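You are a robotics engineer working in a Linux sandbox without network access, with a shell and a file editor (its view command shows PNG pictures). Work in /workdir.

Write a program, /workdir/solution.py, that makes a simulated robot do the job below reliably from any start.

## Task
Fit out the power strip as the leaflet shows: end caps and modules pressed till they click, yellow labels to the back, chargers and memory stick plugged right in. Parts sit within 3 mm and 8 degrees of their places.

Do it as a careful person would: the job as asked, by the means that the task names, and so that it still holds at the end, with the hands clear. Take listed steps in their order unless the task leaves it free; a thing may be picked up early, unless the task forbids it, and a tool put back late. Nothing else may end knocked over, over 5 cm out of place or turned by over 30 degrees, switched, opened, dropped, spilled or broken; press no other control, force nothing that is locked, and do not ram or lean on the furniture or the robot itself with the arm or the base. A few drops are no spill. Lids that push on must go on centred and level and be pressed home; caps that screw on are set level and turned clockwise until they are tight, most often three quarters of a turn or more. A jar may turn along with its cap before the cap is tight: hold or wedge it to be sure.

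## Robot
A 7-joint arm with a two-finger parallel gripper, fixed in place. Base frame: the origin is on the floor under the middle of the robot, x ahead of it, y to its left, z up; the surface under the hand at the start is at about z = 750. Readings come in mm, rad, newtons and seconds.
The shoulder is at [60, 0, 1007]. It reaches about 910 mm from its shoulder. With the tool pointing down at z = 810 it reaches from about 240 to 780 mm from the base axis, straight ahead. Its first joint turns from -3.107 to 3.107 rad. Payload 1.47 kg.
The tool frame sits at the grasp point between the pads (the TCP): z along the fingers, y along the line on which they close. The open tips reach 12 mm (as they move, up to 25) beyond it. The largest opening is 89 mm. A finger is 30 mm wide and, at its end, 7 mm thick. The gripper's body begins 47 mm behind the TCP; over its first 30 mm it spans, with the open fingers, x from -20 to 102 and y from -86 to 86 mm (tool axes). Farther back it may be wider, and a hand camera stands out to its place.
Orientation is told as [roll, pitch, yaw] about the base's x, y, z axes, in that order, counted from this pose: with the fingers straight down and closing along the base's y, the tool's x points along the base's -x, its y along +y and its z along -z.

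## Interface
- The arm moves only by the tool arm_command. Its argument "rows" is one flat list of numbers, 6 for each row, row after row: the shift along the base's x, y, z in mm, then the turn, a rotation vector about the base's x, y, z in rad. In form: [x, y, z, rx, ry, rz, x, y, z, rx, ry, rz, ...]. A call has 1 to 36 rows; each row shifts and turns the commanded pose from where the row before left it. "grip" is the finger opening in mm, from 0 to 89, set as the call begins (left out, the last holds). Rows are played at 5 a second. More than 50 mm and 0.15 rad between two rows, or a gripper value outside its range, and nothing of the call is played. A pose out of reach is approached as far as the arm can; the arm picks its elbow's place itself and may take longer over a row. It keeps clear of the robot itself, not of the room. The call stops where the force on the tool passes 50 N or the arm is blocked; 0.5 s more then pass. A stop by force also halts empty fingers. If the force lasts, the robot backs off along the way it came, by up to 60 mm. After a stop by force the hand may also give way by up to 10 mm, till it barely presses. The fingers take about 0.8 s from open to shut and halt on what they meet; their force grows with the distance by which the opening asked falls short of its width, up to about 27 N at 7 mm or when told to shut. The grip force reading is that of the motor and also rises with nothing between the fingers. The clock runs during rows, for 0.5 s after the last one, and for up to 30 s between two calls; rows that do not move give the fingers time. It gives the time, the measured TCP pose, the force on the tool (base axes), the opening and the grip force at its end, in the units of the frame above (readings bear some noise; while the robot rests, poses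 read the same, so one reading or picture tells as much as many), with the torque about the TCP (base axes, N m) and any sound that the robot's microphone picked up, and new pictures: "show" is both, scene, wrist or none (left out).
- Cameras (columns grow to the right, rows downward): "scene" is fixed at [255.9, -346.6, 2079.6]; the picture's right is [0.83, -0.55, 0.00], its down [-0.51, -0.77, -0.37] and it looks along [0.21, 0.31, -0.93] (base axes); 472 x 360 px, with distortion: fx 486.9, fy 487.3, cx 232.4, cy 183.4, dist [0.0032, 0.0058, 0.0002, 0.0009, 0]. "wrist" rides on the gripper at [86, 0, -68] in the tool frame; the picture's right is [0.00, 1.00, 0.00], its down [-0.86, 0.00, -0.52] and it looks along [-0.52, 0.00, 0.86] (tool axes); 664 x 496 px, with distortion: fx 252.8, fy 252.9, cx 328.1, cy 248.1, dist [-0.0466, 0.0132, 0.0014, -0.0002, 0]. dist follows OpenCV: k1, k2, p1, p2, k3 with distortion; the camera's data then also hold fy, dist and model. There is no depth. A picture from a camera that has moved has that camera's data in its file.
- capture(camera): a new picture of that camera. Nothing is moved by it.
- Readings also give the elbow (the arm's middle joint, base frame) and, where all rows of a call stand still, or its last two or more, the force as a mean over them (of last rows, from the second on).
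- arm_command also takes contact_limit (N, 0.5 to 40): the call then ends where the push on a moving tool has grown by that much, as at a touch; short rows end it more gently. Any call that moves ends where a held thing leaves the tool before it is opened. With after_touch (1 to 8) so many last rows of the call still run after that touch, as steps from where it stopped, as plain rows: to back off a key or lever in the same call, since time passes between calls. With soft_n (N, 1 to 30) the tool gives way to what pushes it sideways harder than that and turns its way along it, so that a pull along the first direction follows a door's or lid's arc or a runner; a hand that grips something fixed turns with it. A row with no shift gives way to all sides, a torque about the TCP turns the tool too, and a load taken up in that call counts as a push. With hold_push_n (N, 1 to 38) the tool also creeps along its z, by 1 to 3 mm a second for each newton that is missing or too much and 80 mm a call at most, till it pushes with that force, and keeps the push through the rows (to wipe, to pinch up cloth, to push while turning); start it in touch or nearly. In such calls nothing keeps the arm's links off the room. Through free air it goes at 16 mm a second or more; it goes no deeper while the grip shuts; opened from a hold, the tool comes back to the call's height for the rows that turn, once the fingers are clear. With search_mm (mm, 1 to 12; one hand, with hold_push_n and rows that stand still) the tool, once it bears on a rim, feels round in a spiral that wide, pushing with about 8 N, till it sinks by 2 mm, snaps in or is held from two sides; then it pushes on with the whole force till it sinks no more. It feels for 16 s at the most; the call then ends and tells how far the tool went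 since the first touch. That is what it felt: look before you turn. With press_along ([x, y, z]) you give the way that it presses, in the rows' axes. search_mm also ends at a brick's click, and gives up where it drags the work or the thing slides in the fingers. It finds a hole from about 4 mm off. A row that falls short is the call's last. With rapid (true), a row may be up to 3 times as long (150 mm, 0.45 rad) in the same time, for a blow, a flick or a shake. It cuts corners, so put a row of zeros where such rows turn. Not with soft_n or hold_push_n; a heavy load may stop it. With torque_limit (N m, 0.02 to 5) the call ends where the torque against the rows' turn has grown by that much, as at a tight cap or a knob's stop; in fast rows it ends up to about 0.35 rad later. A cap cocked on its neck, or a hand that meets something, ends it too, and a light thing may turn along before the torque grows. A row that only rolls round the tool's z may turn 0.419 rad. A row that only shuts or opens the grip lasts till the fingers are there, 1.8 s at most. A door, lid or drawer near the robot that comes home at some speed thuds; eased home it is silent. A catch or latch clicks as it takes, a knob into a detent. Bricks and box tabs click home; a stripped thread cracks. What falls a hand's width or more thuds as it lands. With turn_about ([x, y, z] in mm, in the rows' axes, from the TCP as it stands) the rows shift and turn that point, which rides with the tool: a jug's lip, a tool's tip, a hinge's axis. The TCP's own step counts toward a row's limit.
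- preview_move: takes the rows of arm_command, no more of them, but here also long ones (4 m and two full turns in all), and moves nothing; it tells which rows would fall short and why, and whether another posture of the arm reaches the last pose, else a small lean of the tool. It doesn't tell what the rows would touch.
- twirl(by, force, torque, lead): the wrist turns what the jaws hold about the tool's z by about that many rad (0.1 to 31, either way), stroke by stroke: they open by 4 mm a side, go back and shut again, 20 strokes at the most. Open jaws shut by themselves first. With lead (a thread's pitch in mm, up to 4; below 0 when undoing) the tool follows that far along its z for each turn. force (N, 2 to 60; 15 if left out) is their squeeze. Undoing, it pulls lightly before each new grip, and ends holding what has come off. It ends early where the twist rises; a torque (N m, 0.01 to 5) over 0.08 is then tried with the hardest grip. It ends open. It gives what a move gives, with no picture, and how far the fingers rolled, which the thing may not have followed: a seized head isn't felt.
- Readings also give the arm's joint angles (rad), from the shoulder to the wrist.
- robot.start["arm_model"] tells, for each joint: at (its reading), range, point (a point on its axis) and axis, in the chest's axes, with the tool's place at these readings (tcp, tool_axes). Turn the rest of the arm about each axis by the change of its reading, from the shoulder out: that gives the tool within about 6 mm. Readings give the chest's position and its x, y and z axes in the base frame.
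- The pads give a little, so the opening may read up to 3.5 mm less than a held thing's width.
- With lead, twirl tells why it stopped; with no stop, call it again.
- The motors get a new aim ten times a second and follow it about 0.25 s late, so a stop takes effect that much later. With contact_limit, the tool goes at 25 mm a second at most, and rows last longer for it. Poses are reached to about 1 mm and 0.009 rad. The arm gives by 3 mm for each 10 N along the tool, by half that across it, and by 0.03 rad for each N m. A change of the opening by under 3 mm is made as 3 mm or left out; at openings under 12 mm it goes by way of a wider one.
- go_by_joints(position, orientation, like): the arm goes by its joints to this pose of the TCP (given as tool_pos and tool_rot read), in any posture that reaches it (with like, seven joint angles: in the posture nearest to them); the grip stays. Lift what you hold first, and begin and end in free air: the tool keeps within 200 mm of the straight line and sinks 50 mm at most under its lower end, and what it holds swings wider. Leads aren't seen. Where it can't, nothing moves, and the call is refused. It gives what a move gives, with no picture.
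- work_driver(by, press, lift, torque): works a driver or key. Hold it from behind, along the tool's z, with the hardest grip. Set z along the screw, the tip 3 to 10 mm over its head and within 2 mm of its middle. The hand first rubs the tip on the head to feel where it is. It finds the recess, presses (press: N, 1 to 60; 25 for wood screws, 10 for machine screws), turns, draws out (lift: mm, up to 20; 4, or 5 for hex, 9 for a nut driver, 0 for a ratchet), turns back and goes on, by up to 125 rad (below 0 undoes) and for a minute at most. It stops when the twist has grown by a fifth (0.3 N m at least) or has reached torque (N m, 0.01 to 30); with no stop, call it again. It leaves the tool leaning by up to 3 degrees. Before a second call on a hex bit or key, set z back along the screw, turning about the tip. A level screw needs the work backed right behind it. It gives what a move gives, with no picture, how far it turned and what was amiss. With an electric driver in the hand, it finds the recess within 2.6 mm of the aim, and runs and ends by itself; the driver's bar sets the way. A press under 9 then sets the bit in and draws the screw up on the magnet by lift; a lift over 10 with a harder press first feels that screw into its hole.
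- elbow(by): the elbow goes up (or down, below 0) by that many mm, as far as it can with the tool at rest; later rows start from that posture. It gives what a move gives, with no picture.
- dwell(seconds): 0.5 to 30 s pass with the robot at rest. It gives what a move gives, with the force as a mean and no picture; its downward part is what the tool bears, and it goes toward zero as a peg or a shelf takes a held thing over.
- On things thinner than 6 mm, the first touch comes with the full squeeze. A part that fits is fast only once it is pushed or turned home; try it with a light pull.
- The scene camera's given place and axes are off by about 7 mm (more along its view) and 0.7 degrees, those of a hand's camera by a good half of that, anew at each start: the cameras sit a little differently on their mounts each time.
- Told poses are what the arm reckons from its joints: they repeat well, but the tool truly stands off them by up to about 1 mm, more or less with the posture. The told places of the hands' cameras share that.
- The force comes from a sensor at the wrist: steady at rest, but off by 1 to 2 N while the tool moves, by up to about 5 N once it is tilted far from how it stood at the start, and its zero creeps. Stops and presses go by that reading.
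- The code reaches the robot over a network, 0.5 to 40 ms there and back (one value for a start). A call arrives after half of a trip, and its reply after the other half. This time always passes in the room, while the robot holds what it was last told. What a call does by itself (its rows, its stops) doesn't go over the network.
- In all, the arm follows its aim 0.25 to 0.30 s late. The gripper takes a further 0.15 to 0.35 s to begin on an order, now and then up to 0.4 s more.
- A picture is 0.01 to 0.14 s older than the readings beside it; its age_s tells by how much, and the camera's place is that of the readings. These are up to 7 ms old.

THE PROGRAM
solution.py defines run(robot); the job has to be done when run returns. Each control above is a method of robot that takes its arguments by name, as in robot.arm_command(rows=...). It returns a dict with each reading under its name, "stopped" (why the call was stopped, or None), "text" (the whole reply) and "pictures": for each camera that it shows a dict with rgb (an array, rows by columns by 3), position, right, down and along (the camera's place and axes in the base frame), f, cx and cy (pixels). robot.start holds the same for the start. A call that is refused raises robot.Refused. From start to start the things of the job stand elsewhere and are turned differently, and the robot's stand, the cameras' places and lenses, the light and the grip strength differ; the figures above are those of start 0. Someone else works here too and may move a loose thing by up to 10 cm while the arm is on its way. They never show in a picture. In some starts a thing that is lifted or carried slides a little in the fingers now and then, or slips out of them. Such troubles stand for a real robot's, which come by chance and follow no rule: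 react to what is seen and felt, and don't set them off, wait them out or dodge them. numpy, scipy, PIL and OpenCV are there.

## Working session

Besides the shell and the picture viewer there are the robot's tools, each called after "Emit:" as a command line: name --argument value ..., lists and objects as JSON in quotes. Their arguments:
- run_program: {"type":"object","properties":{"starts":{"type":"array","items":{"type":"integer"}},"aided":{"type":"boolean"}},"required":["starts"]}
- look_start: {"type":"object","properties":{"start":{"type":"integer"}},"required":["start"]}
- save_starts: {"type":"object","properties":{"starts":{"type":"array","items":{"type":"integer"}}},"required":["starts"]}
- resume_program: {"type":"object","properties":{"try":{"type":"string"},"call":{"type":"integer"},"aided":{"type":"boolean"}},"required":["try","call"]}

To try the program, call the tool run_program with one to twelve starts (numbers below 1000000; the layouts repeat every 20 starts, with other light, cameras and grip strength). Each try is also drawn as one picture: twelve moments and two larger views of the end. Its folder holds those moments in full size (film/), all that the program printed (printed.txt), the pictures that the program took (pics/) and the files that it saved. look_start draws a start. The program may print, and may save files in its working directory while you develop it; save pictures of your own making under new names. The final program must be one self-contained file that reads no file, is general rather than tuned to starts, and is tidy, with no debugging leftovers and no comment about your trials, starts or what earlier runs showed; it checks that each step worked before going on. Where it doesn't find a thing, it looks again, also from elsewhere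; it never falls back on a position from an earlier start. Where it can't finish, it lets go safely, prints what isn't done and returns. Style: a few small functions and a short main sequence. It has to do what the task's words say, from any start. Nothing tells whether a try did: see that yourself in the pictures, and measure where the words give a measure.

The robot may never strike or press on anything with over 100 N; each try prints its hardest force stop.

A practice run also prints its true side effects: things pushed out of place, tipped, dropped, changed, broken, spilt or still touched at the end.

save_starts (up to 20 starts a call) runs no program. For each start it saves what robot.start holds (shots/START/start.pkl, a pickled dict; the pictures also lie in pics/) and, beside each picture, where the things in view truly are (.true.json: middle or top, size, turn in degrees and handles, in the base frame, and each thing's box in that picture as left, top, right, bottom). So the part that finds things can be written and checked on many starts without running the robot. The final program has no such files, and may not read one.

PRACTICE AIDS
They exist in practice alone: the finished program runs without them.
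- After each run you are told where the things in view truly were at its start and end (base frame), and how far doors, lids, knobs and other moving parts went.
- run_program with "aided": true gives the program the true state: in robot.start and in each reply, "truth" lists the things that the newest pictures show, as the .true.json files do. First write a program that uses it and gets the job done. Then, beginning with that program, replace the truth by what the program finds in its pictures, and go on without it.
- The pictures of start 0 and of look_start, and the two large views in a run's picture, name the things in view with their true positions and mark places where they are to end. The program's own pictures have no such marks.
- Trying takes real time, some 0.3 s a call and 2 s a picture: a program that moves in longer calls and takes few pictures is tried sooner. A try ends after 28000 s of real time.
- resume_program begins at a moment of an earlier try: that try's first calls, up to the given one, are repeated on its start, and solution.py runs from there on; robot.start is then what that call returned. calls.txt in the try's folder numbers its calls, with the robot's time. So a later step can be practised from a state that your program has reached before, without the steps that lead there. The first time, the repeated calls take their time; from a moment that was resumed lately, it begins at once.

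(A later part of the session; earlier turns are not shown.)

Emit:
run_program --starts '[240,241,242,243,244,245,246,247,248,249]' --aided false

```text
start 240: the program ran to its end; ended at 620 s after 376 calls; force stops 0; side effects: none; picture: runs/034_start240/film.png
truly, at the start (base frame, mm): power strip middle [586.0, 2.0, 771.0], turned -81.0 degrees; end cap middle [566.0, -240.0, 776.0], turned -97.0 degrees; end cap middle [566.0, -325.0, 776.0], turned -80.0 degrees; switch module middle [619.0, 327.0, 773.0], turned -80.0 degrees; white socket module middle [627.0, 249.0, 773.0], turned -90.0 degrees; orange socket module middle [610.0, 404.0, 773.0], turned -75.0 degrees; usb module middle [538.0, 288.0, 773.0], turned -87.0 degrees; network module middle [526.0, 397.0, 773.0], turned -79.0 degrees; video module middle [562.0, 229.0, 764.0], turned -104.0 degrees; blank module middle [532.0, 343.0, 773.0], turned -82.0 degrees; white charger middle [653.0, -295.0, 791.0], turned -90.0 degrees; black charger middle [653.0, -225.0, 791.0], turned -90.0 degrees; memory stick middle [653.0, -367.0, 791.0], turned -90.0 degrees; parts tray middle [599.0, 325.0, 755.0], turned -84.0 degrees; leaflet middle [861.0, 98.0, 883.0], turned -83.0 degrees
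truly, at the end (base frame, mm): power strip middle [586.0, 2.0, 771.0], turned -81.0 degrees; end cap middle [607.0, -127.0, 781.0], turned -80.0 degrees; end cap middle [564.0, 131.0, 781.0], turned -81.0 degrees; switch module middle [571.0, 93.0, 784.0], turned -81.0 degrees; white socket module middle [578.0, 48.0, 784.0], turned -81.0 degrees; orange socket module middle [585.0, 3.0, 784.0], turned -81.0 degrees; usb module middle [591.0, -31.0, 783.0], turned -81.0 degrees; network module middle [595.0, -54.0, 784.0], turned -81.0 degrees; video module middle [599.0, -77.0, 784.0], turned -81.0 degrees; blank module middle [603.0, -100.0, 784.0], turned -81.0 degrees; white charger middle [578.0, 47.0, 819.0], turned -81.0 degrees; black charger middle [585.0, 2.0, 819.0], turned -81.0 degrees; memory stick middle [591.0, -31.0, 818.0], turned -81.0 degrees; spray head middle [816.0, -236.0, 884.0], turned -71.0 degrees; spray trigger middle [826.0, -265.0, 960.0], turned to -0.0 degrees (shut 0.0, open 19.0); leaflet middle [861.0, 98.0, 883.0], turned -83.0 degrees
truly, parts that move: spray trigger turns from 0 (shut) to 19 (open) degrees: -0 at the start, -0 to -0 on the way, -0 at the end; spray nozzle turns from 0 (shut) to 90 (open) degrees: 0 at the start, 0 to 0 on the way, 0 at the end
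The strip is fitted out.

start 241: the program ran to its end; ended at 634 s after 402 calls; force stops 0; side effects: none; picture: runs/034_start241/film.png
truly, at the start (base frame, mm): power strip middle [620.0, 60.0, 771.0], turned -90.0 degrees; end cap middle [585.0, -225.0, 776.0], turned -84.0 degrees; end cap middle [604.0, -308.0, 776.0], turned -67.0 degrees; switch module middle [685.0, 365.0, 773.0], turned -86.0 degrees; white socket module middle [685.0, 287.0, 773.0], turned -96.0 degrees; orange socket module middle [685.0, 443.0, 773.0], turned -81.0 degrees; usb module middle [600.0, 335.0, 773.0], turned -93.0 degrees; network module middle [600.0, 445.0, 773.0], turned -85.0 degrees; video module middle [526.0, 155.0, 760.0], turned 17.0 degrees; blank module middle [600.0, 390.0, 773.0], turned -88.0 degrees; white charger middle [682.0, -259.0, 791.0], turned -77.0 degrees; black charger middle [667.0, -191.0, 791.0], turned -77.0 degrees; memory stick middle [699.0, -329.0, 791.0], turned -77.0 degrees; parts tray middle [665.0, 365.0, 755.0], turned -90.0 degrees
truly, at the end (base frame, mm): power strip middle [620.0, 60.0, 771.0], turned -90.0 degrees; end cap middle [619.0, -71.0, 781.0], turned -90.0 degrees; end cap middle [620.0, 191.0, 781.0], turned -90.0 degrees; switch module middle [620.0, 152.0, 784.0], turned -90.0 degrees; white socket module middle [620.0, 106.0, 784.0], turned -90.0 degrees; orange socket module middle [620.0, 61.0, 784.0], turned -90.0 degrees; usb module middle [620.0, 26.0, 783.0], turned -90.0 degrees; network module middle [619.0, 3.0, 784.0], turned -90.0 degrees; video module middle [620.0, -21.0, 784.0], turned -90.0 degrees; blank module middle [619.0, -44.0, 784.0], turned -90.0 degrees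; white charger middle [620.0, 107.0, 819.0], turned -90.0 degrees; black charger middle [620.0, 61.0, 819.0], turned -90.0 degrees; memory stick middle [620.0, 26.0, 818.0], turned -90.0 degrees; spray head middle [866.0, -186.0, 884.0], turned -71.0 degrees; leaflet middle [902.0, 150.0, 883.0], turned -88.0 degrees; spray trigger middle [876.0, -215.0, 960.0], turned to -0.0 degrees (shut 0.0, open 19.0)
truly, parts that move: spray trigger turns from 0 (shut) to 19 (open) degrees: -0 at the start, -0 to -0 on the way, -0 at the end; spray nozzle turns from 0 (shut) to 90 (open) degrees: 0 at the start, 0 to 0 on the way, 0 at the end
The strip is fitted out.

start 242: the program ran to its end; ended at 576 s after 362 calls; force stops 0; side effects: none; picture: runs/034_start242/film.png
truly, at the start (base frame, mm): power strip middle [520.0, 60.0, 771.0], turned -90.0 degrees; end cap middle [483.0, -222.0, 776.0], turned -109.0 degrees; end cap middle [465.0, -305.0, 776.0], turned -92.0 degrees; switch module middle [557.0, 379.0, 773.0], turned -91.0 degrees; white socket module middle [550.0, 301.0, 773.0], turned -101.0 degrees; orange socket module middle [563.0, 457.0, 773.0], turned -86.0 degrees; usb module middle [469.0, 356.0, 773.0], turned -98.0 degrees; network module middle [478.0, 466.0, 773.0], turned -90.0 degrees; video module middle [476.0, 297.0, 764.0], turned 82.0 degrees; blank module middle [474.0, 411.0, 773.0], turned -93.0 degrees; white charger middle [556.0, -295.0, 791.0], turned -102.0 degrees; black charger middle [572.0, -227.0, 791.0], turned -102.0 degrees; memory stick middle [541.0, -365.0, 791.0], turned -102.0 degrees; parts tray middle [532.0, -289.0, 763.0], turned -102.0 degrees; spray head middle [766.0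, -186.0, 884.0], turned -71.0 degrees; spray trigger middle [776.0, -215.0, 960.0], turned to -0.0 degrees (shut 0.0, open 19.0)
truly, at the end (base frame, mm): power strip middle [520.0, 60.0, 771.0], turned -90.0 degrees; end cap middle [520.0, 191.0, 781.0], turned -90.0 degrees; end cap middle [520.0, -71.0, 781.0], turned -90.0 degrees; switch module middle [520.0, 152.0, 784.0], turned -90.0 degrees; white socket module middle [520.0, 107.0, 784.0], turned -90.0 degrees; orange socket module middle [520.0, 61.0, 784.0], turned -90.0 degrees; usb module middle [520.0, 26.0, 783.0], turned -90.0 degrees; network module middle [520.0, 3.0, 784.0], turned -90.0 degrees; video module middle [520.0, -21.0, 784.0], turned -90.0 degrees; blank module middle [520.0, -44.0, 785.0], turned -90.0 degrees; white charger middle [520.0, 106.0, 819.0], turned -90.0 degrees; black charger middle [520.0, 60.0, 820.0], turned -90.0 degrees; memory stick middle [520.0, 26.0, 818.0], turned -90.0 degrees; spray head middle [766.0, -186.0, 884.0], turned -71.0 degrees; leaflet middle [794.0, 163.0, 883.0], turned -94.0 degrees; spray trigger middle [776.0, -215.0, 960.0], turned to -0.0 degrees (shut 0.0, open 19.0)
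truly, parts that move: spray trigger turns from 0 (shut) to 19 (open) degrees: -0 at the start, -0 to -0 on the way, -0 at the end; spray nozzle turns from 0 (shut) to 90 (open) degrees: 0 at the start, 0 to 0 on the way, 0 at the end
The strip is fitted out.

start 243: the program ran to its end; ended at 633 s after 388 calls; force stops 0; side effects: none; picture: runs/034_start243/film.png
truly, at the start (base frame, mm): power strip middle [520.0, 60.0, 771.0], turned -90.0 degrees; end cap middle [518.0, -198.0, 776.0], turned -101.0 degrees; end cap middle [511.0, -282.0, 776.0], turned -84.0 degrees; switch module middle [585.0, 365.0, 773.0], turned -86.0 degrees; white socket module middle [585.0, 287.0, 773.0], turned -96.0 degrees; orange socket module middle [585.0, 443.0, 773.0], turned -81.0 degrees; usb module middle [500.0, 335.0, 773.0], turned -93.0 degrees; network module middle [500.0, 445.0, 773.0], turned -85.0 degrees; video module middle [404.0, 168.0, 760.0], turned -101.0 degrees; blank module middle [500.0, 390.0, 773.0], turned -88.0 degrees; white charger middle [600.0, -259.0, 791.0], turned -94.0 degrees; black charger middle [605.0, -189.0, 791.0], turned -94.0 degrees; memory stick middle [595.0, -331.0, 791.0], turned -94.0 degrees; spray head middle [766.0, -186.0, 884.0], turned -71.0 degrees; spray trigger middle [776.0, -215.0, 960.0], turned to -0.0 degrees (shut 0.0, open 19.0); spray nozzle middle [783.0, -237.0, 995.0], turned to 0.0 degrees (shut 0.0, open 90.0)
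truly, at the end (base frame, mm): power strip middle [520.0, 60.0, 771.0], turned -90.0 degrees; end cap middle [520.0, -71.0, 781.0], turned -90.0 degrees; end cap middle [520.0, 191.0, 781.0], turned -90.0 degrees; switch module middle [520.0, 152.0, 784.0], turned -90.0 degrees; white socket module middle [520.0, 106.0, 784.0], turned -90.0 degrees; orange socket module middle [520.0, 61.0, 784.0], turned -90.0 degrees; usb module middle [520.0, 26.0, 783.0], turned -89.0 degrees; network module middle [520.0, 3.0, 785.0], turned -90.0 degrees; video module middle [520.0, -21.0, 784.0], turned -90.0 degrees; blank module middle [521.0, -44.0, 784.0], turned -90.0 degrees; white charger middle [520.0, 107.0, 819.0], turned -90.0 degrees; black charger middle [520.0, 61.0, 819.0], turned -90.0 degrees; memory stick middle [521.0, 26.0, 818.0], turned -90.0 degrees; spray head middle [766.0, -186.0, 884.0], turned -71.0 degrees; leaflet middle [794.0, 172.0, 883.0], turned -86.0 degrees; spray trigger middle [776.0, -215.0, 960.0], turned to -0.0 degrees (shut 0.0, open 19.0)
truly, parts that move: spray trigger turns from 0 (shut) to 19 (open) degrees: -0 at the start, -0 to -0 on the way, -0 at the end; spray nozzle turns from 0 (shut) to 90 (open) degrees: 0 at the start, 0 to 0 on the way, 0 at the end
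network module: the fingers missed it; looking again
The strip is fitted out.

start 244: the program ran to its end; ended at 750 s after 436 calls; force stops 1, the hardest at 50 N; side effects: none; picture: runs/034_start244/film.png
truly, at the start (base frame, mm): power strip middle [545.0, -51.0, 771.0], turned -74.0 degrees; end cap middle [497.0, -318.0, 776.0], turned -106.0 degrees; end cap middle [483.0, -402.0, 776.0], turned -89.0 degrees; switch module middle [585.0, 265.0, 773.0], turned -86.0 degrees; white socket module middle [585.0, 187.0, 773.0], turned -96.0 degrees; orange socket module middle [585.0, 343.0, 773.0], turned -81.0 degrees; usb module middle [500.0, 235.0, 773.0], turned -93.0 degrees; network module middle [500.0, 345.0, 773.0], turned -85.0 degrees; video module middle [425.0, 159.0, 760.0], turned 27.0 degrees; blank module middle [500.0, 290.0, 773.0], turned -88.0 degrees; white charger middle [574.0, -386.0, 791.0], turned -99.0 degrees; black charger middle [585.0, -317.0, 791.0], turned -99.0 degrees; memory stick middle [562.0, -458.0, 791.0], turned -99.0 degrees; parts tray middle [549.0, -382.0, 763.0], turned -99.0 degrees; spray head middle [766.0, -286.0, 884.0], turned -71.0 degrees; spray trigger middle [776.0, -315.0, 960.0], turned to -0.0 degrees (shut 0.0, open 19.0)
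truly, at the end (base frame, mm): power strip middle [545.0, -51.0, 771.0], turned -74.0 degrees; end cap middle [582.0, -177.0, 781.0], turned -74.0 degrees; end cap middle [508.0, 75.0, 781.0], turned -74.0 degrees; switch module middle [519.0, 38.0, 784.0], turned -73.0 degrees; white socket module middle [532.0, -6.0, 784.0], turned -74.0 degrees; orange socket module middle [545.0, -50.0, 784.0], turned -74.0 degrees; usb module middle [555.0, -83.0, 783.0], turned -73.0 degrees; network module middle [561.0, -106.0, 784.0], turned -74.0 degrees; video module middle [568.0, -128.0, 784.0], turned -74.0 degrees; blank module middle [575.0, -151.0, 783.0], turned -74.0 degrees; white charger middle [532.0, -7.0, 819.0], turned -74.0 degrees; black charger middle [545.0, -51.0, 819.0], turned -74.0 degrees; memory stick middle [555.0, -84.0, 818.0], turned -73.0 degrees; spray head middle [766.0, -286.0, 884.0], turned -71.0 degrees; leaflet middle [797.0, 66.0, 883.0], turned -93.0 degrees; spray bottle middle [764.0, -281.0, 850.0], turned -71.0 degrees
truly, parts that move: spray trigger turns from 0 (shut) to 19 (open) degrees: -0 at the start, -0 to -0 on the way, -0 at the end; spray nozzle turns from 0 (shut) to 90 (open) degrees: 0 at the start, 0 to 0 on the way, 0 at the end
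usb module: stopped in row 2: the force on the tool passed its limit at 50 N (the readings are from after the stop); the commanded pose is now the measured one; looking again
video module: the fingers met something beside it; looking again
The strip is fitted out.

start 245: the program ran to its end; ended at 591 s after 379 calls; force stops 0; side effects: none; picture: runs/034_start245/film.png
truly, at the start (base frame, mm): power strip middle [570.0, 110.0, 771.0], turned -90.0 degrees; end cap middle [513.0, -149.0, 776.0], turned -91.0 degrees; end cap middle [523.0, -233.0, 776.0], turned -74.0 degrees; switch module middle [635.0, 415.0, 773.0], turned -86.0 degrees; white socket module middle [635.0, 337.0, 773.0], turned -96.0 degrees; orange socket module middle [635.0, 493.0, 773.0], turned -81.0 degrees; usb module middle [550.0, 385.0, 773.0], turned -93.0 degrees; network module middle [550.0, 495.0, 773.0], turned -85.0 degrees; video module middle [440.0, 218.0, 760.0], turned -75.0 degrees; blank module middle [550.0, 440.0, 773.0], turned -88.0 degrees; white charger middle [606.0, -194.0, 791.0], turned -84.0 degrees; black charger middle [598.0, -124.0, 791.0], turned -84.0 degrees; memory stick middle [614.0, -265.0, 791.0], turned -84.0 degrees
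truly, at the end (base frame, mm): power strip middle [570.0, 110.0, 771.0], turned -90.0 degrees; end cap middle [570.0, -21.0, 782.0], turned -90.0 degrees; end cap middle [570.0, 241.0, 781.0], turned -90.0 degrees; switch module middle [570.0, 202.0, 784.0], turned -90.0 degrees; white socket module middle [570.0, 157.0, 784.0], turned -90.0 degrees; orange socket module middle [570.0, 111.0, 784.0], turned -90.0 degrees; usb module middle [570.0, 76.0, 783.0], turned -90.0 degrees; network module middle [570.0, 53.0, 784.0], turned -90.0 degrees; video module middle [570.0, 29.0, 784.0], turned -90.0 degrees; blank module middle [570.0, 6.0, 783.0], turned -90.0 degrees; white charger middle [570.0, 156.0, 819.0], turned -90.0 degrees; black charger middle [570.0, 111.0, 819.0], turned -90.0 degrees; memory stick middle [571.0, 76.0, 818.0], turned -90.0 degrees; spray head middle [816.0, -136.0, 884.0], turned -71.0 degrees; parts tray middle [581.0, -197.0, 763.0], turned -84.0 degrees; spray bottle middle [814.0, -131.0, 850.0], turned -71.0 degrees
truly, parts that move: spray trigger turns from 0 (shut) to 19 (open) degrees: -0 at the start, -0 to -0 on the way, -0 at the end
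The strip is fitted out.

start 246: the program ran to its end; ended at 578 s after 365 calls; force stops 0; side effects: none; picture: runs/034_start246/film.png
truly, at the start (base frame, mm): power strip middle [520.0, 110.0, 771.0], turned -90.0 degrees; end cap middle [520.0, -131.0, 776.0], turned -99.0 degrees; end cap middle [517.0, -216.0, 776.0], turned -82.0 degrees; switch module middle [585.0, 415.0, 773.0], turned -86.0 degrees; white socket module middle [585.0, 337.0, 773.0], turned -96.0 degrees; orange socket module middle [585.0, 493.0, 773.0], turned -81.0 degrees; usb module middle [500.0, 385.0, 773.0], turned -93.0 degrees; network module middle [500.0, 495.0, 773.0], turned -85.0 degrees; video module middle [422.0, 226.0, 760.0], turned 83.0 degrees; blank module middle [500.0, 440.0, 773.0], turned -88.0 degrees; white charger middle [605.0, -190.0, 791.0], turned -92.0 degrees; black charger middle [608.0, -120.0, 791.0], turned -92.0 degrees; memory stick middle [602.0, -262.0, 791.0], turned -92.0 degrees; parts tray middle [565.0, 415.0, 755.0], turned -90.0 degrees
truly, at the end (base frame, mm): power strip middle [520.0, 110.0, 771.0], turned -90.0 degrees; end cap middle [520.0, -21.0, 781.0], turned -90.0 degrees; end cap middle [520.0, 241.0, 781.0], turned -90.0 degrees; switch module middle [520.0, 202.0, 784.0], turned -90.0 degrees; white socket module middle [520.0, 157.0, 784.0], turned -90.0 degrees; orange socket module middle [520.0, 111.0, 784.0], turned -90.0 degrees; usb module middle [520.0, 76.0, 783.0], turned -90.0 degrees; network module middle [520.0, 53.0, 784.0], turned -90.0 degrees; video module middle [520.0, 29.0, 784.0], turned -90.0 degrees; blank module middle [520.0, 6.0, 784.0], turned -90.0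 degrees; white charger middle [520.0, 157.0, 819.0], turned -90.0 degrees; black charger middle [520.0, 111.0, 819.0], turned -90.0 degrees; memory stick middle [521.0, 76.0, 818.0], turned -90.0 degrees; spray head middle [766.0, -136.0, 884.0], turned -71.0 degrees; leaflet middle [790.0, 177.0, 883.0], turned -91.0 degrees; spray trigger middle [776.0, -165.0, 960.0], turned to -0.0 degrees (shut 0.0, open 19.0)
truly, parts that move: spray trigger turns from 0 (shut) to 19 (open) degrees: -0 at the start, -0 to -0 on the way, -0 at the end; spray nozzle turns from 0 (shut) to 90 (open) degrees: 0 at the start, 0 to 0 on the way, 0 at the end
The strip is fitted out.

start 247: the program ran to its end; ended at 582 s after 365 calls; force stops 0; side effects: none; picture: runs/034_start247/film.png
truly, at the start (base frame, mm): power strip middle [520.0, 10.0, 771.0], turned -90.0 degrees; end cap middle [484.0, -272.0, 776.0], turned -104.0 degrees; end cap middle [473.0, -356.0, 776.0], turned -87.0 degrees; switch module middle [585.0, 315.0, 773.0], turned -86.0 degrees; white socket module middle [585.0, 237.0, 773.0], turned -96.0 degrees; orange socket module middle [585.0, 393.0, 773.0], turned -81.0 degrees; usb module middle [500.0, 285.0, 773.0], turned -93.0 degrees; network module middle [500.0, 395.0, 773.0], turned -85.0 degrees; video module middle [382.0, 255.0, 760.0], turned 150.0 degrees; blank module middle [500.0, 340.0, 773.0], turned -88.0 degrees; white charger middle [563.0, -337.0, 791.0], turned -97.0 degrees; black charger middle [572.0, -268.0, 791.0], turned -97.0 degrees; memory stick middle [554.0, -409.0, 791.0], turned -97.0 degrees; spray head middle [766.0, -236.0, 884.0], turned -71.0 degrees; parts tray middle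 [539.0, -334.0, 763.0], turned -97.0 degrees; spray trigger middle [776.0, -265.0, 960.0], turned to -0.0 degrees (shut 0.0, open 19.0)
truly, at the end (base frame, mm): power strip middle [520.0, 10.0, 771.0], turned -90.0 degrees; end cap middle [520.0, -121.0, 781.0], turned -90.0 degrees; end cap middle [520.0, 141.0, 781.0], turned -90.0 degrees; switch module middle [520.0, 102.0, 784.0], turned -90.0 degrees; white socket module middle [520.0, 56.0, 784.0], turned -90.0 degrees; orange socket module middle [520.0, 11.0, 784.0], turned -90.0 degrees; usb module middle [520.0, -24.0, 783.0], turned -89.0 degrees; network module middle [520.0, -47.0, 784.0], turned -90.0 degrees; video module middle [520.0, -71.0, 784.0], turned -90.0 degrees; blank module middle [520.0, -94.0, 784.0], turned -90.0 degrees; white charger middle [520.0, 57.0, 819.0], turned -90.0 degrees; black charger middle [520.0, 11.0, 819.0], turned -90.0 degrees; memory stick middle [520.0, -24.0, 818.0], turned -90.0 degrees; spray head middle [766.0, -236.0, 884.0], turned -71.0 degrees; leaflet middle [817.0, 68.0, 883.0], turned -97.0 degrees; spray bottle middle [764.0, -231.0, 850.0], turned -71.0 degrees
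truly, parts that move: spray trigger turns from 0 (shut) to 19 (open) degrees: -0 at the start, -0 to -0 on the way, -0 at the end
The strip is fitted out.

start 248: the program ran to its end; ended at 753 s after 434 calls; force stops 0; side effects: none; picture: runs/034_start248/film.png
truly, at the start (base frame, mm): power strip middle [584.0, 39.0, 771.0], turned 47.0 degrees; end cap middle [524.0, -211.0, 776.0], turned -97.0 degrees; end cap middle [524.0, -296.0, 776.0], turned -80.0 degrees; switch module middle [635.0, 365.0, 773.0], turned -86.0 degrees; white socket module middle [635.0, 287.0, 773.0], turned -96.0 degrees; orange socket module middle [635.0, 443.0, 773.0], turned -81.0 degrees; usb module middle [550.0, 335.0, 773.0], turned -93.0 degrees; network module middle [550.0, 445.0, 773.0], turned -85.0 degrees; video module middle [446.0, 255.0, 760.0], turned 161.0 degrees; blank module middle [550.0, 390.0, 773.0], turned -88.0 degrees; white charger middle [611.0, -266.0, 791.0], turned -90.0 degrees; black charger middle [611.0, -196.0, 791.0], turned -90.0 degrees; memory stick middle [611.0, -338.0, 791.0], turned -90.0 degrees
truly, at the end (base frame, mm): power strip middle [584.0, 39.0, 771.0], turned 47.0 degrees; end cap middle [673.0, 135.0, 781.0], turned 47.0 degrees; end cap middle [495.0, -57.0, 781.0], turned 47.0 degrees; switch module middle [521.0, -29.0, 784.0], turned 47.0 degrees; white socket module middle [552.0, 5.0, 784.0], turned 47.0 degrees; orange socket module middle [584.0, 38.0, 784.0], turned 47.0 degrees; usb module middle [607.0, 64.0, 784.0], turned 47.0 degrees; network module middle [623.0, 81.0, 784.0], turned 47.0 degrees; video module middle [639.0, 98.0, 784.0], turned 47.0 degrees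; blank module middle [655.0, 115.0, 784.0], turned 48.0 degrees; white charger middle [553.0, 5.0, 819.0], turned 47.0 degrees; black charger middle [584.0, 39.0, 819.0], turned 47.0 degrees; memory stick middle [607.0, 64.0, 819.0], turned 47.0 degrees; leaflet middle [855.0, 110.0, 883.0], turned -86.0 degrees; spray head middle [816.0, -186.0, 884.0], turned -71.0 degrees; spray bottle middle [814.0, -181.0, 850.0], turned -71.0 degrees
truly, parts that move: spray trigger turns from 0 (shut) to 19 (open) degrees: -0 at the start, -0 to -0 on the way, -0 at the end
usb module: it slipped out of the fingers; looking again
The strip is fitted out.

start 249: the program ran to its end; ended at 639 s after 376 calls; force stops 0; side effects: none; picture: runs/034_start249/film.png
truly, at the start (base frame, mm): power strip middle [540.0, -30.0, 771.0], turned -99.0 degrees; end cap middle [509.0, -300.0, 776.0], turned -109.0 degrees; end cap middle [491.0, -383.0, 776.0], turned -92.0 degrees; switch module middle [561.0, 311.0, 773.0], turned -76.0 degrees; white socket module middle [575.0, 235.0, 773.0], turned -86.0 degrees; orange socket module middle [547.0, 388.0, 773.0], turned -70.0 degrees; usb module middle [483.0, 266.0, 773.0], turned -83.0 degrees; network module middle [463.0, 375.0, 773.0], turned -75.0 degrees; video module middle [414.0, 178.0, 760.0], turned 0.0 degrees; blank module middle [473.0, 320.0, 773.0], turned -78.0 degrees; white charger middle [583.0, -371.0, 791.0], turned -102.0 degrees; black charger middle [597.0, -303.0, 791.0], turned -102.0 degrees; memory stick middle [568.0, -442.0, 791.0], turned -102.0 degrees; parts tray middle [541.0, 308.0, 755.0], turned -79.0 degrees
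truly, at the end (base frame, mm): power strip middle [539.0, -30.0, 771.0], turned -99.0 degrees; end cap middle [518.0, -160.0, 781.0], turned -99.0 degrees; end cap middle [560.0, 99.0, 781.0], turned -99.0 degrees; switch module middle [554.0, 61.0, 784.0], turned -99.0 degrees; white socket module middle [546.0, 16.0, 784.0], turned -99.0 degrees; orange socket module middle [539.0, -29.0, 784.0], turned -99.0 degrees; usb module middle [534.0, -64.0, 783.0], turned -99.0 degrees; network module middle [530.0, -86.0, 784.0], turned -99.0 degrees; video module middle [526.0, -110.0, 784.0], turned -99.0 degrees; blank module middle [523.0, -133.0, 783.0], turned -99.0 degrees; white charger middle [546.0, 16.0, 819.0], turned -99.0 degrees; black charger middle [539.0, -29.0, 819.0], turned -99.0 degrees; memory stick middle [534.0, -63.0, 818.0], turned -99.0 degrees; spray head middle [766.0, -286.0, 884.0], turned -71.0 degrees; leaflet middle [812.0, 22.0, 883.0], turned -87.0 degrees; spray trigger middle [776.0, -315.0, 960.0], turned to -0.0 degrees (shut 0.0, open 19.0)
truly, parts that move: spray trigger turns from 0 (shut) to 19 (open) degrees: -0 at the start, -0 to -0 on the way, -0 at the end; spray nozzle turns from 0 (shut) to 90 (open) degrees: 0 at the start, 0 to 0 on the way, 0 at the end
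The strip is fitted out.
```

```bash
cd /workdir && wc -l solution.py && md5sum solution.py && ls runs | tail -15 && ls runs/034_start248 && cat runs/034_start248/printed.txt | head -40
```

```text
1346 solution.py
138dafe150e8c67e9c6724ad8ed7f1d0  solution.py
033_start225
033_start228
033_start231
033_start232
033_start235
034_start240
034_start241
034_start242
034_start243
034_start244
034_start245
034_start246
034_start247
034_start248
034_start249
calls.txt
film
film.png
pics
printed.txt
solution.py
usb module: it slipped out of the fingers; looking again
The strip is fitted out.
```

View /workdir/runs/034_start248/film.png

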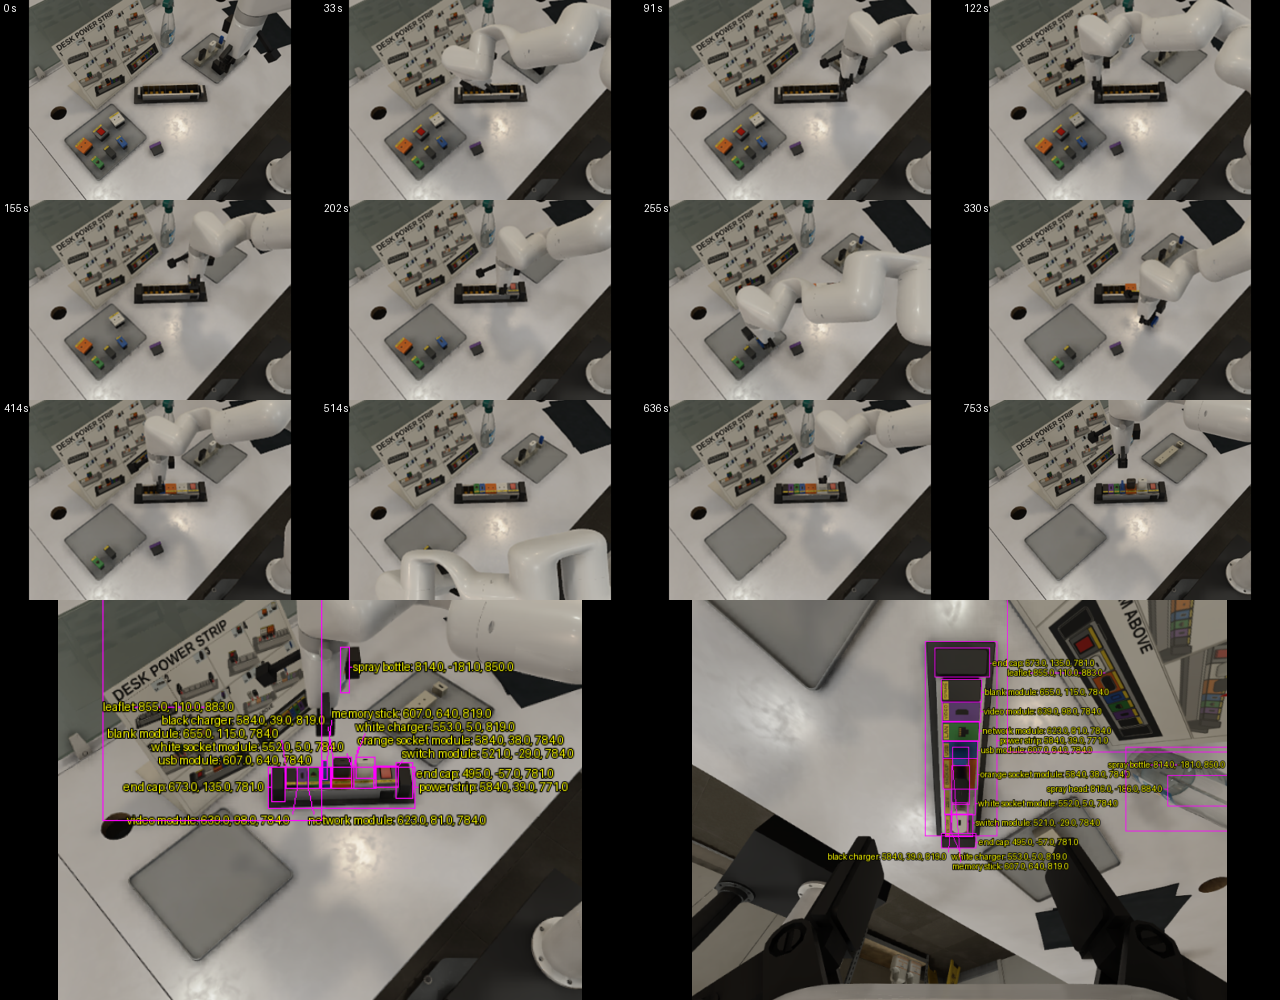

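```bash
cd /workdir && for d in runs/034_*; do cmp -s solution.py $d/solution.py && echo "$d same: $(tr '\n' '|' < $d/printed.txt)"; done; ls runs/034_start248/film; ls runs/034_start248/pics | tail -5; sed -n 1,140p solution.py
```

```text
runs/034_start240 same: The strip is fitted out.|
runs/034_start241 same: The strip is fitted out.|
runs/034_start242 same: The strip is fitted out.|
runs/034_start243 same: network module: the fingers missed it; looking again|The strip is fitted out.|
runs/034_start244 same: usb module: stopped in row 2: the force on the tool passed its limit at 50 N (the readings are from after the stop); the commanded pose is now the measured one; looking again|video module: the fingers met something beside it; looking again|The strip is fitted out.|
runs/034_start245 same: The strip is fitted out.|
runs/034_start246 same: The strip is fitted out.|
runs/034_start247 same: The strip is fitted out.|
runs/034_start248 same: usb module: it slipped out of the fingers; looking again|The strip is fitted out.|
runs/034_start249 same: The strip is fitted out.|
00_0s.png
01_33s.png
02_91s.png
03_122s.png
04_155s.png
05_202s.png
06_255s.png
07_330s.png
08_414s.png
09_514s.png
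10_636s.png
11_753s.png
452_wrist.png
461_wrist.json
461_wrist.png
476_wrist.json
476_wrist.png
"""Fit out the desk power strip as its leaflet shows.

Every thing is found by fitting its solid model to pictures of the wrist
camera. Each part is picked, measured in the hand, pressed home till it
clicks and checked by sight. Lengths are in mm, angles in rad, forces in N;
poses are 4 x 4 matrices.
"""
from contextlib import suppress
from copy import copy
from dataclasses import dataclass
from functools import cache, cached_property, partial
from itertools import combinations, cycle, product
from operator import itemgetter

import cv2
import numpy as np
from scipy.spatial import ConvexHull
from scipy.spatial.transform import Rotation

PI = np.pi
X, Y, Z = np.eye(3)
TABLE = 750
first = itemgetter(0)


class Trouble(Exception):
    """A step did not work out."""


# ---------------------------------------------------------------- poses

def shift(offset):
    pose = np.eye(4)
    pose[:3, 3] = offset
    return pose


def turn(rotation_vector):
    pose = np.eye(4)
    pose[:3, :3] = Rotation.from_rotvec(rotation_vector).as_matrix()
    return pose


def inverse(pose):
    return np.linalg.inv(pose)


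def place(pose, points):
    return np.asarray(points) @ pose[:3, :3].T + pose[:3, 3]


def rotation_of(pose):
    return Rotation.from_matrix(pose[:3, :3]).as_rotvec()


def nudged(pose, step, pivot):
    """The pose shifted by step[:3] and turned by step[3:] about a point."""
    return shift(pivot + step[:3]) @ turn(step[3:]) @ shift(-pivot) @ pose


def gap(pose, other):
    """Distance and angle between two poses."""
    between = inverse(pose) @ other
    return np.linalg.norm(between[:3, 3]), np.linalg.norm(rotation_of(between))


def unit(vectors):
    return vectors / np.maximum(np.linalg.norm(vectors, axis=-1, keepdims=True), 1e-9)


# ---------------------------------------------------------------- solid models

HUES = dict(yellow=50, orange=22, red=3, green=122, blue=220, purple=270)
# For greys: the brightness, relative to the table, where they begin to fit, fit fully, still do so, and no longer.
SHADES = dict(black=(-1, 0, 0.05, 0.1), charcoal=(0.025, 0.045, 0.33, 0.55), dark=(-1, 0, 0.33, 0.55),
              dim=(-1, 0, 0.4, 0.8), grey=(0.1, 0.2, 0.55, 0.7), light=(0.4, 0.65, 9, 10), metal=(-1, 0, 9, 10))


class Solid:
    """A convex piece of one colour. Of a shiny one, only the top is relied on."""

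    def __init__(self, corners, colour=None, shiny=False):
        self.corners, self.colour, self.shiny = np.array(corners, float), colour, shiny

    @cached_property
    def planes(self):
        return np.unique(ConvexHull(self.corners).equations.round(4) + 0.0, axis=0)

    def moved(self, pose):
        return Solid(place(pose, self.corners), self.colour, self.shiny)

    def depth(self, points):
        """How far each point lies behind each face."""
        return -(points @ self.planes[:, :3].T + self.planes[:, 3])

    def hides(self, points, eye):
        depth = self.depth(points) - 0.05
        rate = (eye - points) @ self.planes[:, :3].T
        crossing = depth / np.where(abs(rate) < 1e-9, 1e-9, rate)
        enter = np.where(rate <= -1e-9, crossing, 0).max(1)
        return np.maximum(enter, 0) < np.where(rate > -1e-9, crossing, 1).min(1)

    def edge_samples(self, spacing):
        """Rows of a point, the edge's direction and the normals of its two faces."""
        touching, normals = abs(self.depth(self.corners)) < 0.05, self.planes[:, :3]
        for i, j in combinations(range(len(normals)), 2):
            ends = self.corners[touching[:, i] & touching[:, j]]
            length = np.linalg.norm(ends[-1] - ends[0]) if len(ends) > 1 else 0
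            if length > 2 and (not self.shiny or normals[[i, j], 2].max() > 0.9):
                for point in np.linspace(ends[0], ends[-1], max(1, int(length / spacing)) + 2)[1:-1]:
                    yield point, (ends[-1] - ends[0]) / length, normals[i], normals[j]

    def face_samples(self, spacing):
        """Rows of a point and its face's normal."""
        steps = spacing * np.mgrid[-20:21, -20:21].reshape(2, -1).T
        for plane in self.planes:
            if not self.shiny or plane[2] > 0.9:
                corners = self.corners[abs(self.corners @ plane[:3] + plane[3]) < 0.05]
                grid = corners.mean(0) + steps @ np.linalg.svd(corners - corners.mean(0))[2][:2]
                rims = abs(self.planes[:, :3] @ plane[:3]) < 0.999
                yield from ((point, plane[:3]) for point in grid[(self.depth(grid)[:, rims] > 1.2).all(1)])


def block(xs, ys, zs, *looks):
    return Solid(list(product(xs, ys, zs)), *looks)


def rounded(half_x, half_y, radius, zs, colour, chamfer=0):
    """An upright block with round corners and a chamfer round its top."""
    rings = {(radius, zs[0]), (radius, zs[1] - chamfer), (radius - chamfer, zs[1])}
    return Solid([(sx * (half_x - radius + r * np.cos(a)), sy * (half_y - radius + r * np.sin(a)), z)
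                  for sx, sy, a, (r, z) in product((-1, 1), (-1, 1), np.linspace(0, PI / 2, 4), rings)], colour)


def mark(xs, ys, z, colour):
    """A patch of colour on a top face."""
    return block(xs, ys, (z - 0.5, z + 0.15), colour, True)


class Shape:
```

View /workdir/start0/pics/000_wrist.png

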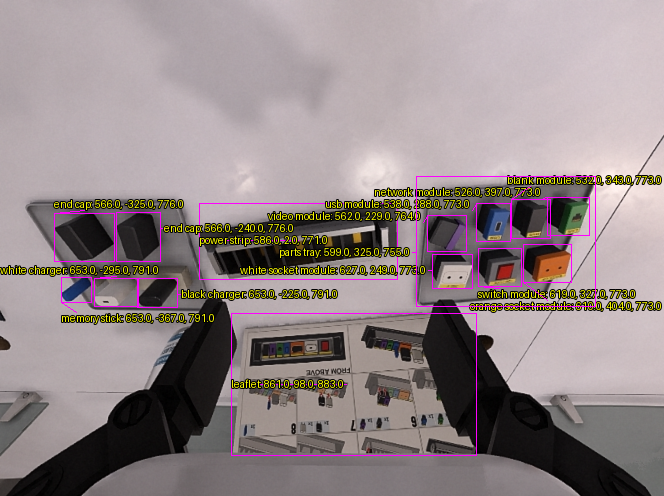

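```bash
cd /workdir && python -c "
from PIL import Image
a=Image.open('runs/034_start248/pics/476_wrist.png').convert('RGB'); b=Image.open('runs/034_start248/film/11_753s.png').convert('RGB'); print(a.size,b.size)
a=a.resize((a.width*2,a.height*2),Image.LANCZOS)
a.save('/tmp/endview_248.png')
b=b.resize((b.width*2,b.height*2),Image.LANCZOS); b.save('/tmp/endscene_248.png')
"
```

```text
(664, 496) (640, 400)
```

View /tmp/endview_248.png

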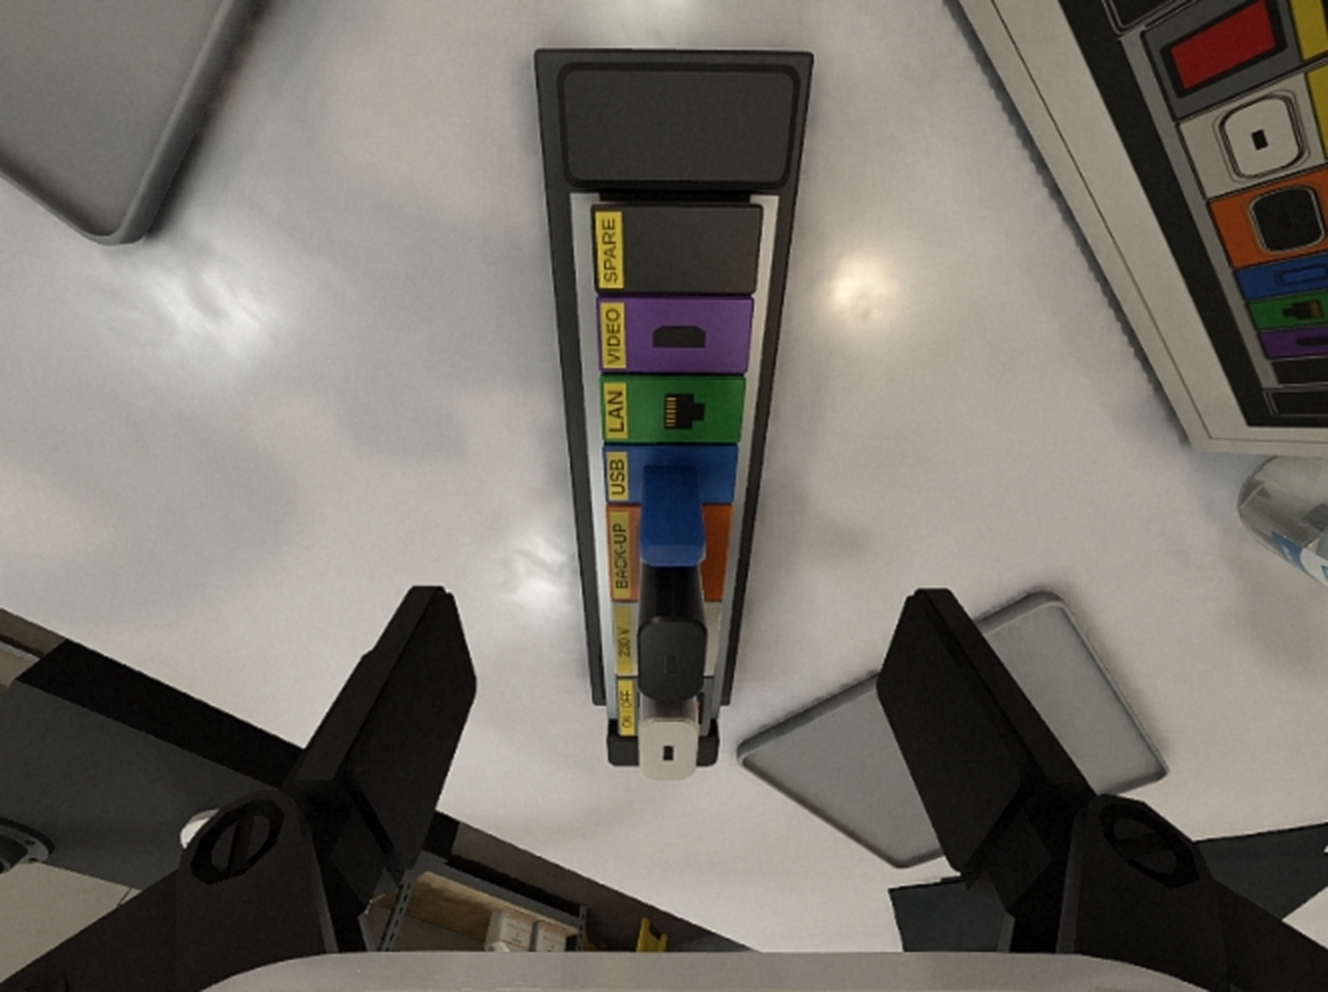

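View /tmp/endscene_248.png

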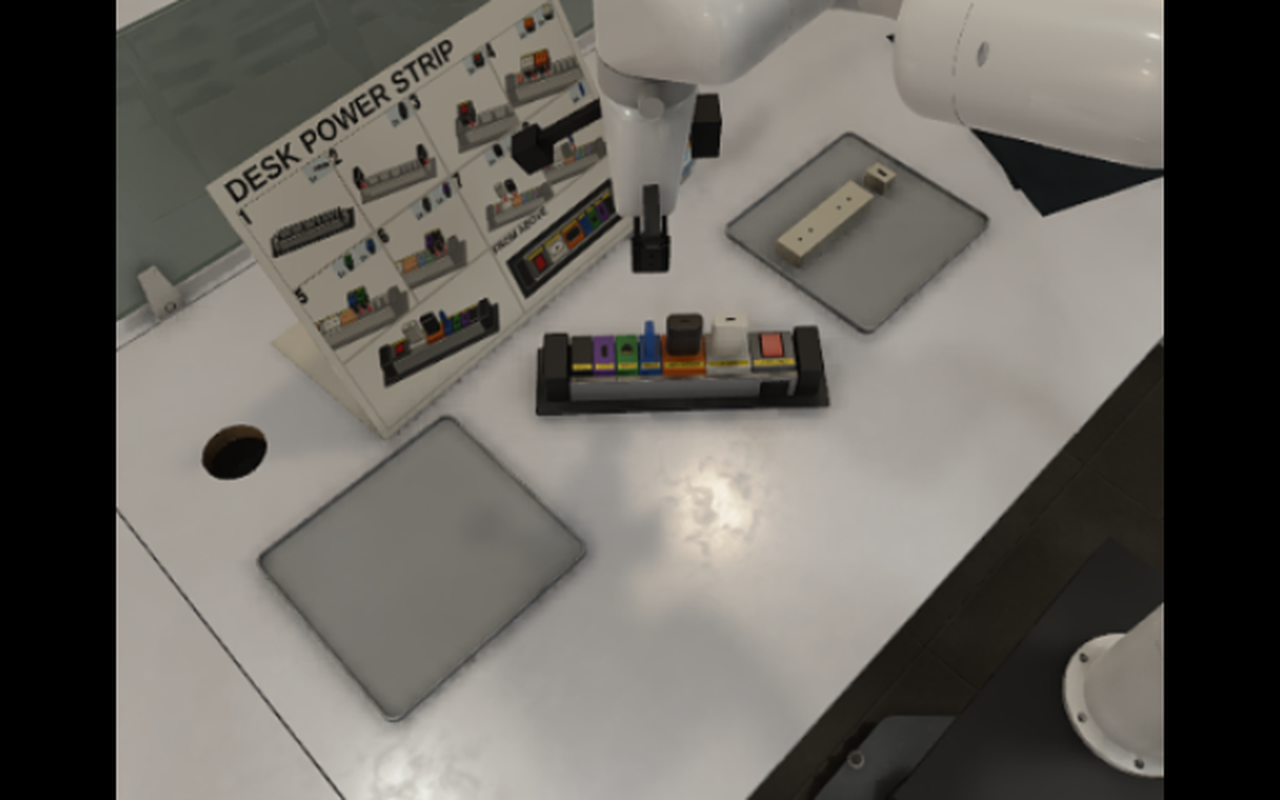

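```bash
cd /workdir && head -5 runs/034_start244/calls.txt | cut -c1-220; grep -n -i -E "stopp|force" runs/034_start244/calls.txt | cut -c1-260 | head -40; wc -l runs/034_start244/calls.txt; ls runs/034_start244/pics | grep png | tr '\n' ' '
```

```text
1 3.5 s go_by_joints
2 4.9 s arm_command
3 7.5 s arm_command
4 7.5 s capture
5 9.3 s arm_command
436 runs/034_start244/calls.txt
000_scene.png 000_wrist.png 005_wrist.png 007_wrist.png 009_wrist.png 012_wrist.png 014_wrist.png 018_wrist.png 021_wrist.png 023_wrist.png 026_wrist.png 028_wrist.png 031_wrist.png 040_wrist.png 049_wrist.png 056_wrist.png 058_wrist.png 060_wrist.png 062_wrist.png 065_wrist.png 067_wrist.png 069_wrist.png 072_wrist.png 075_wrist.png 084_wrist.png 095_wrist.png 098_wrist.png 106_wrist.png 119_wrist.png 121_wrist.png 129_wrist.png 145_wrist.png 147_wrist.png 155_wrist.png 170_wrist.png 173_wrist.png 180_wrist.png 203_wrist.png 205_wrist.png 207_wrist.png 209_wrist.png 211_wrist.png 214_wrist.png 216_wrist.png 218_wrist.png 230_wrist.png 232_wrist.png 240_wrist.png 260_wrist.png 262_wrist.png 272_wrist.png 274_wrist.png 276_wrist.png 278_wrist.png 280_wrist.png 282_wrist.png 285_wrist.png 287_wrist.png 290_wrist.png 298_wrist.png 307_wrist.png 315_wrist.png 324_wrist.png 331_wrist.png 352_wrist.png 354_wrist.png 361_wrist.png 383_wrist.png 400_wrist.png 402_wrist.png 410_wrist.png 426_wrist.png 428_wrist.png 436_wrist.png 452_wrist.png 454_wrist.png 462_wrist.png 478_wrist.png 
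```

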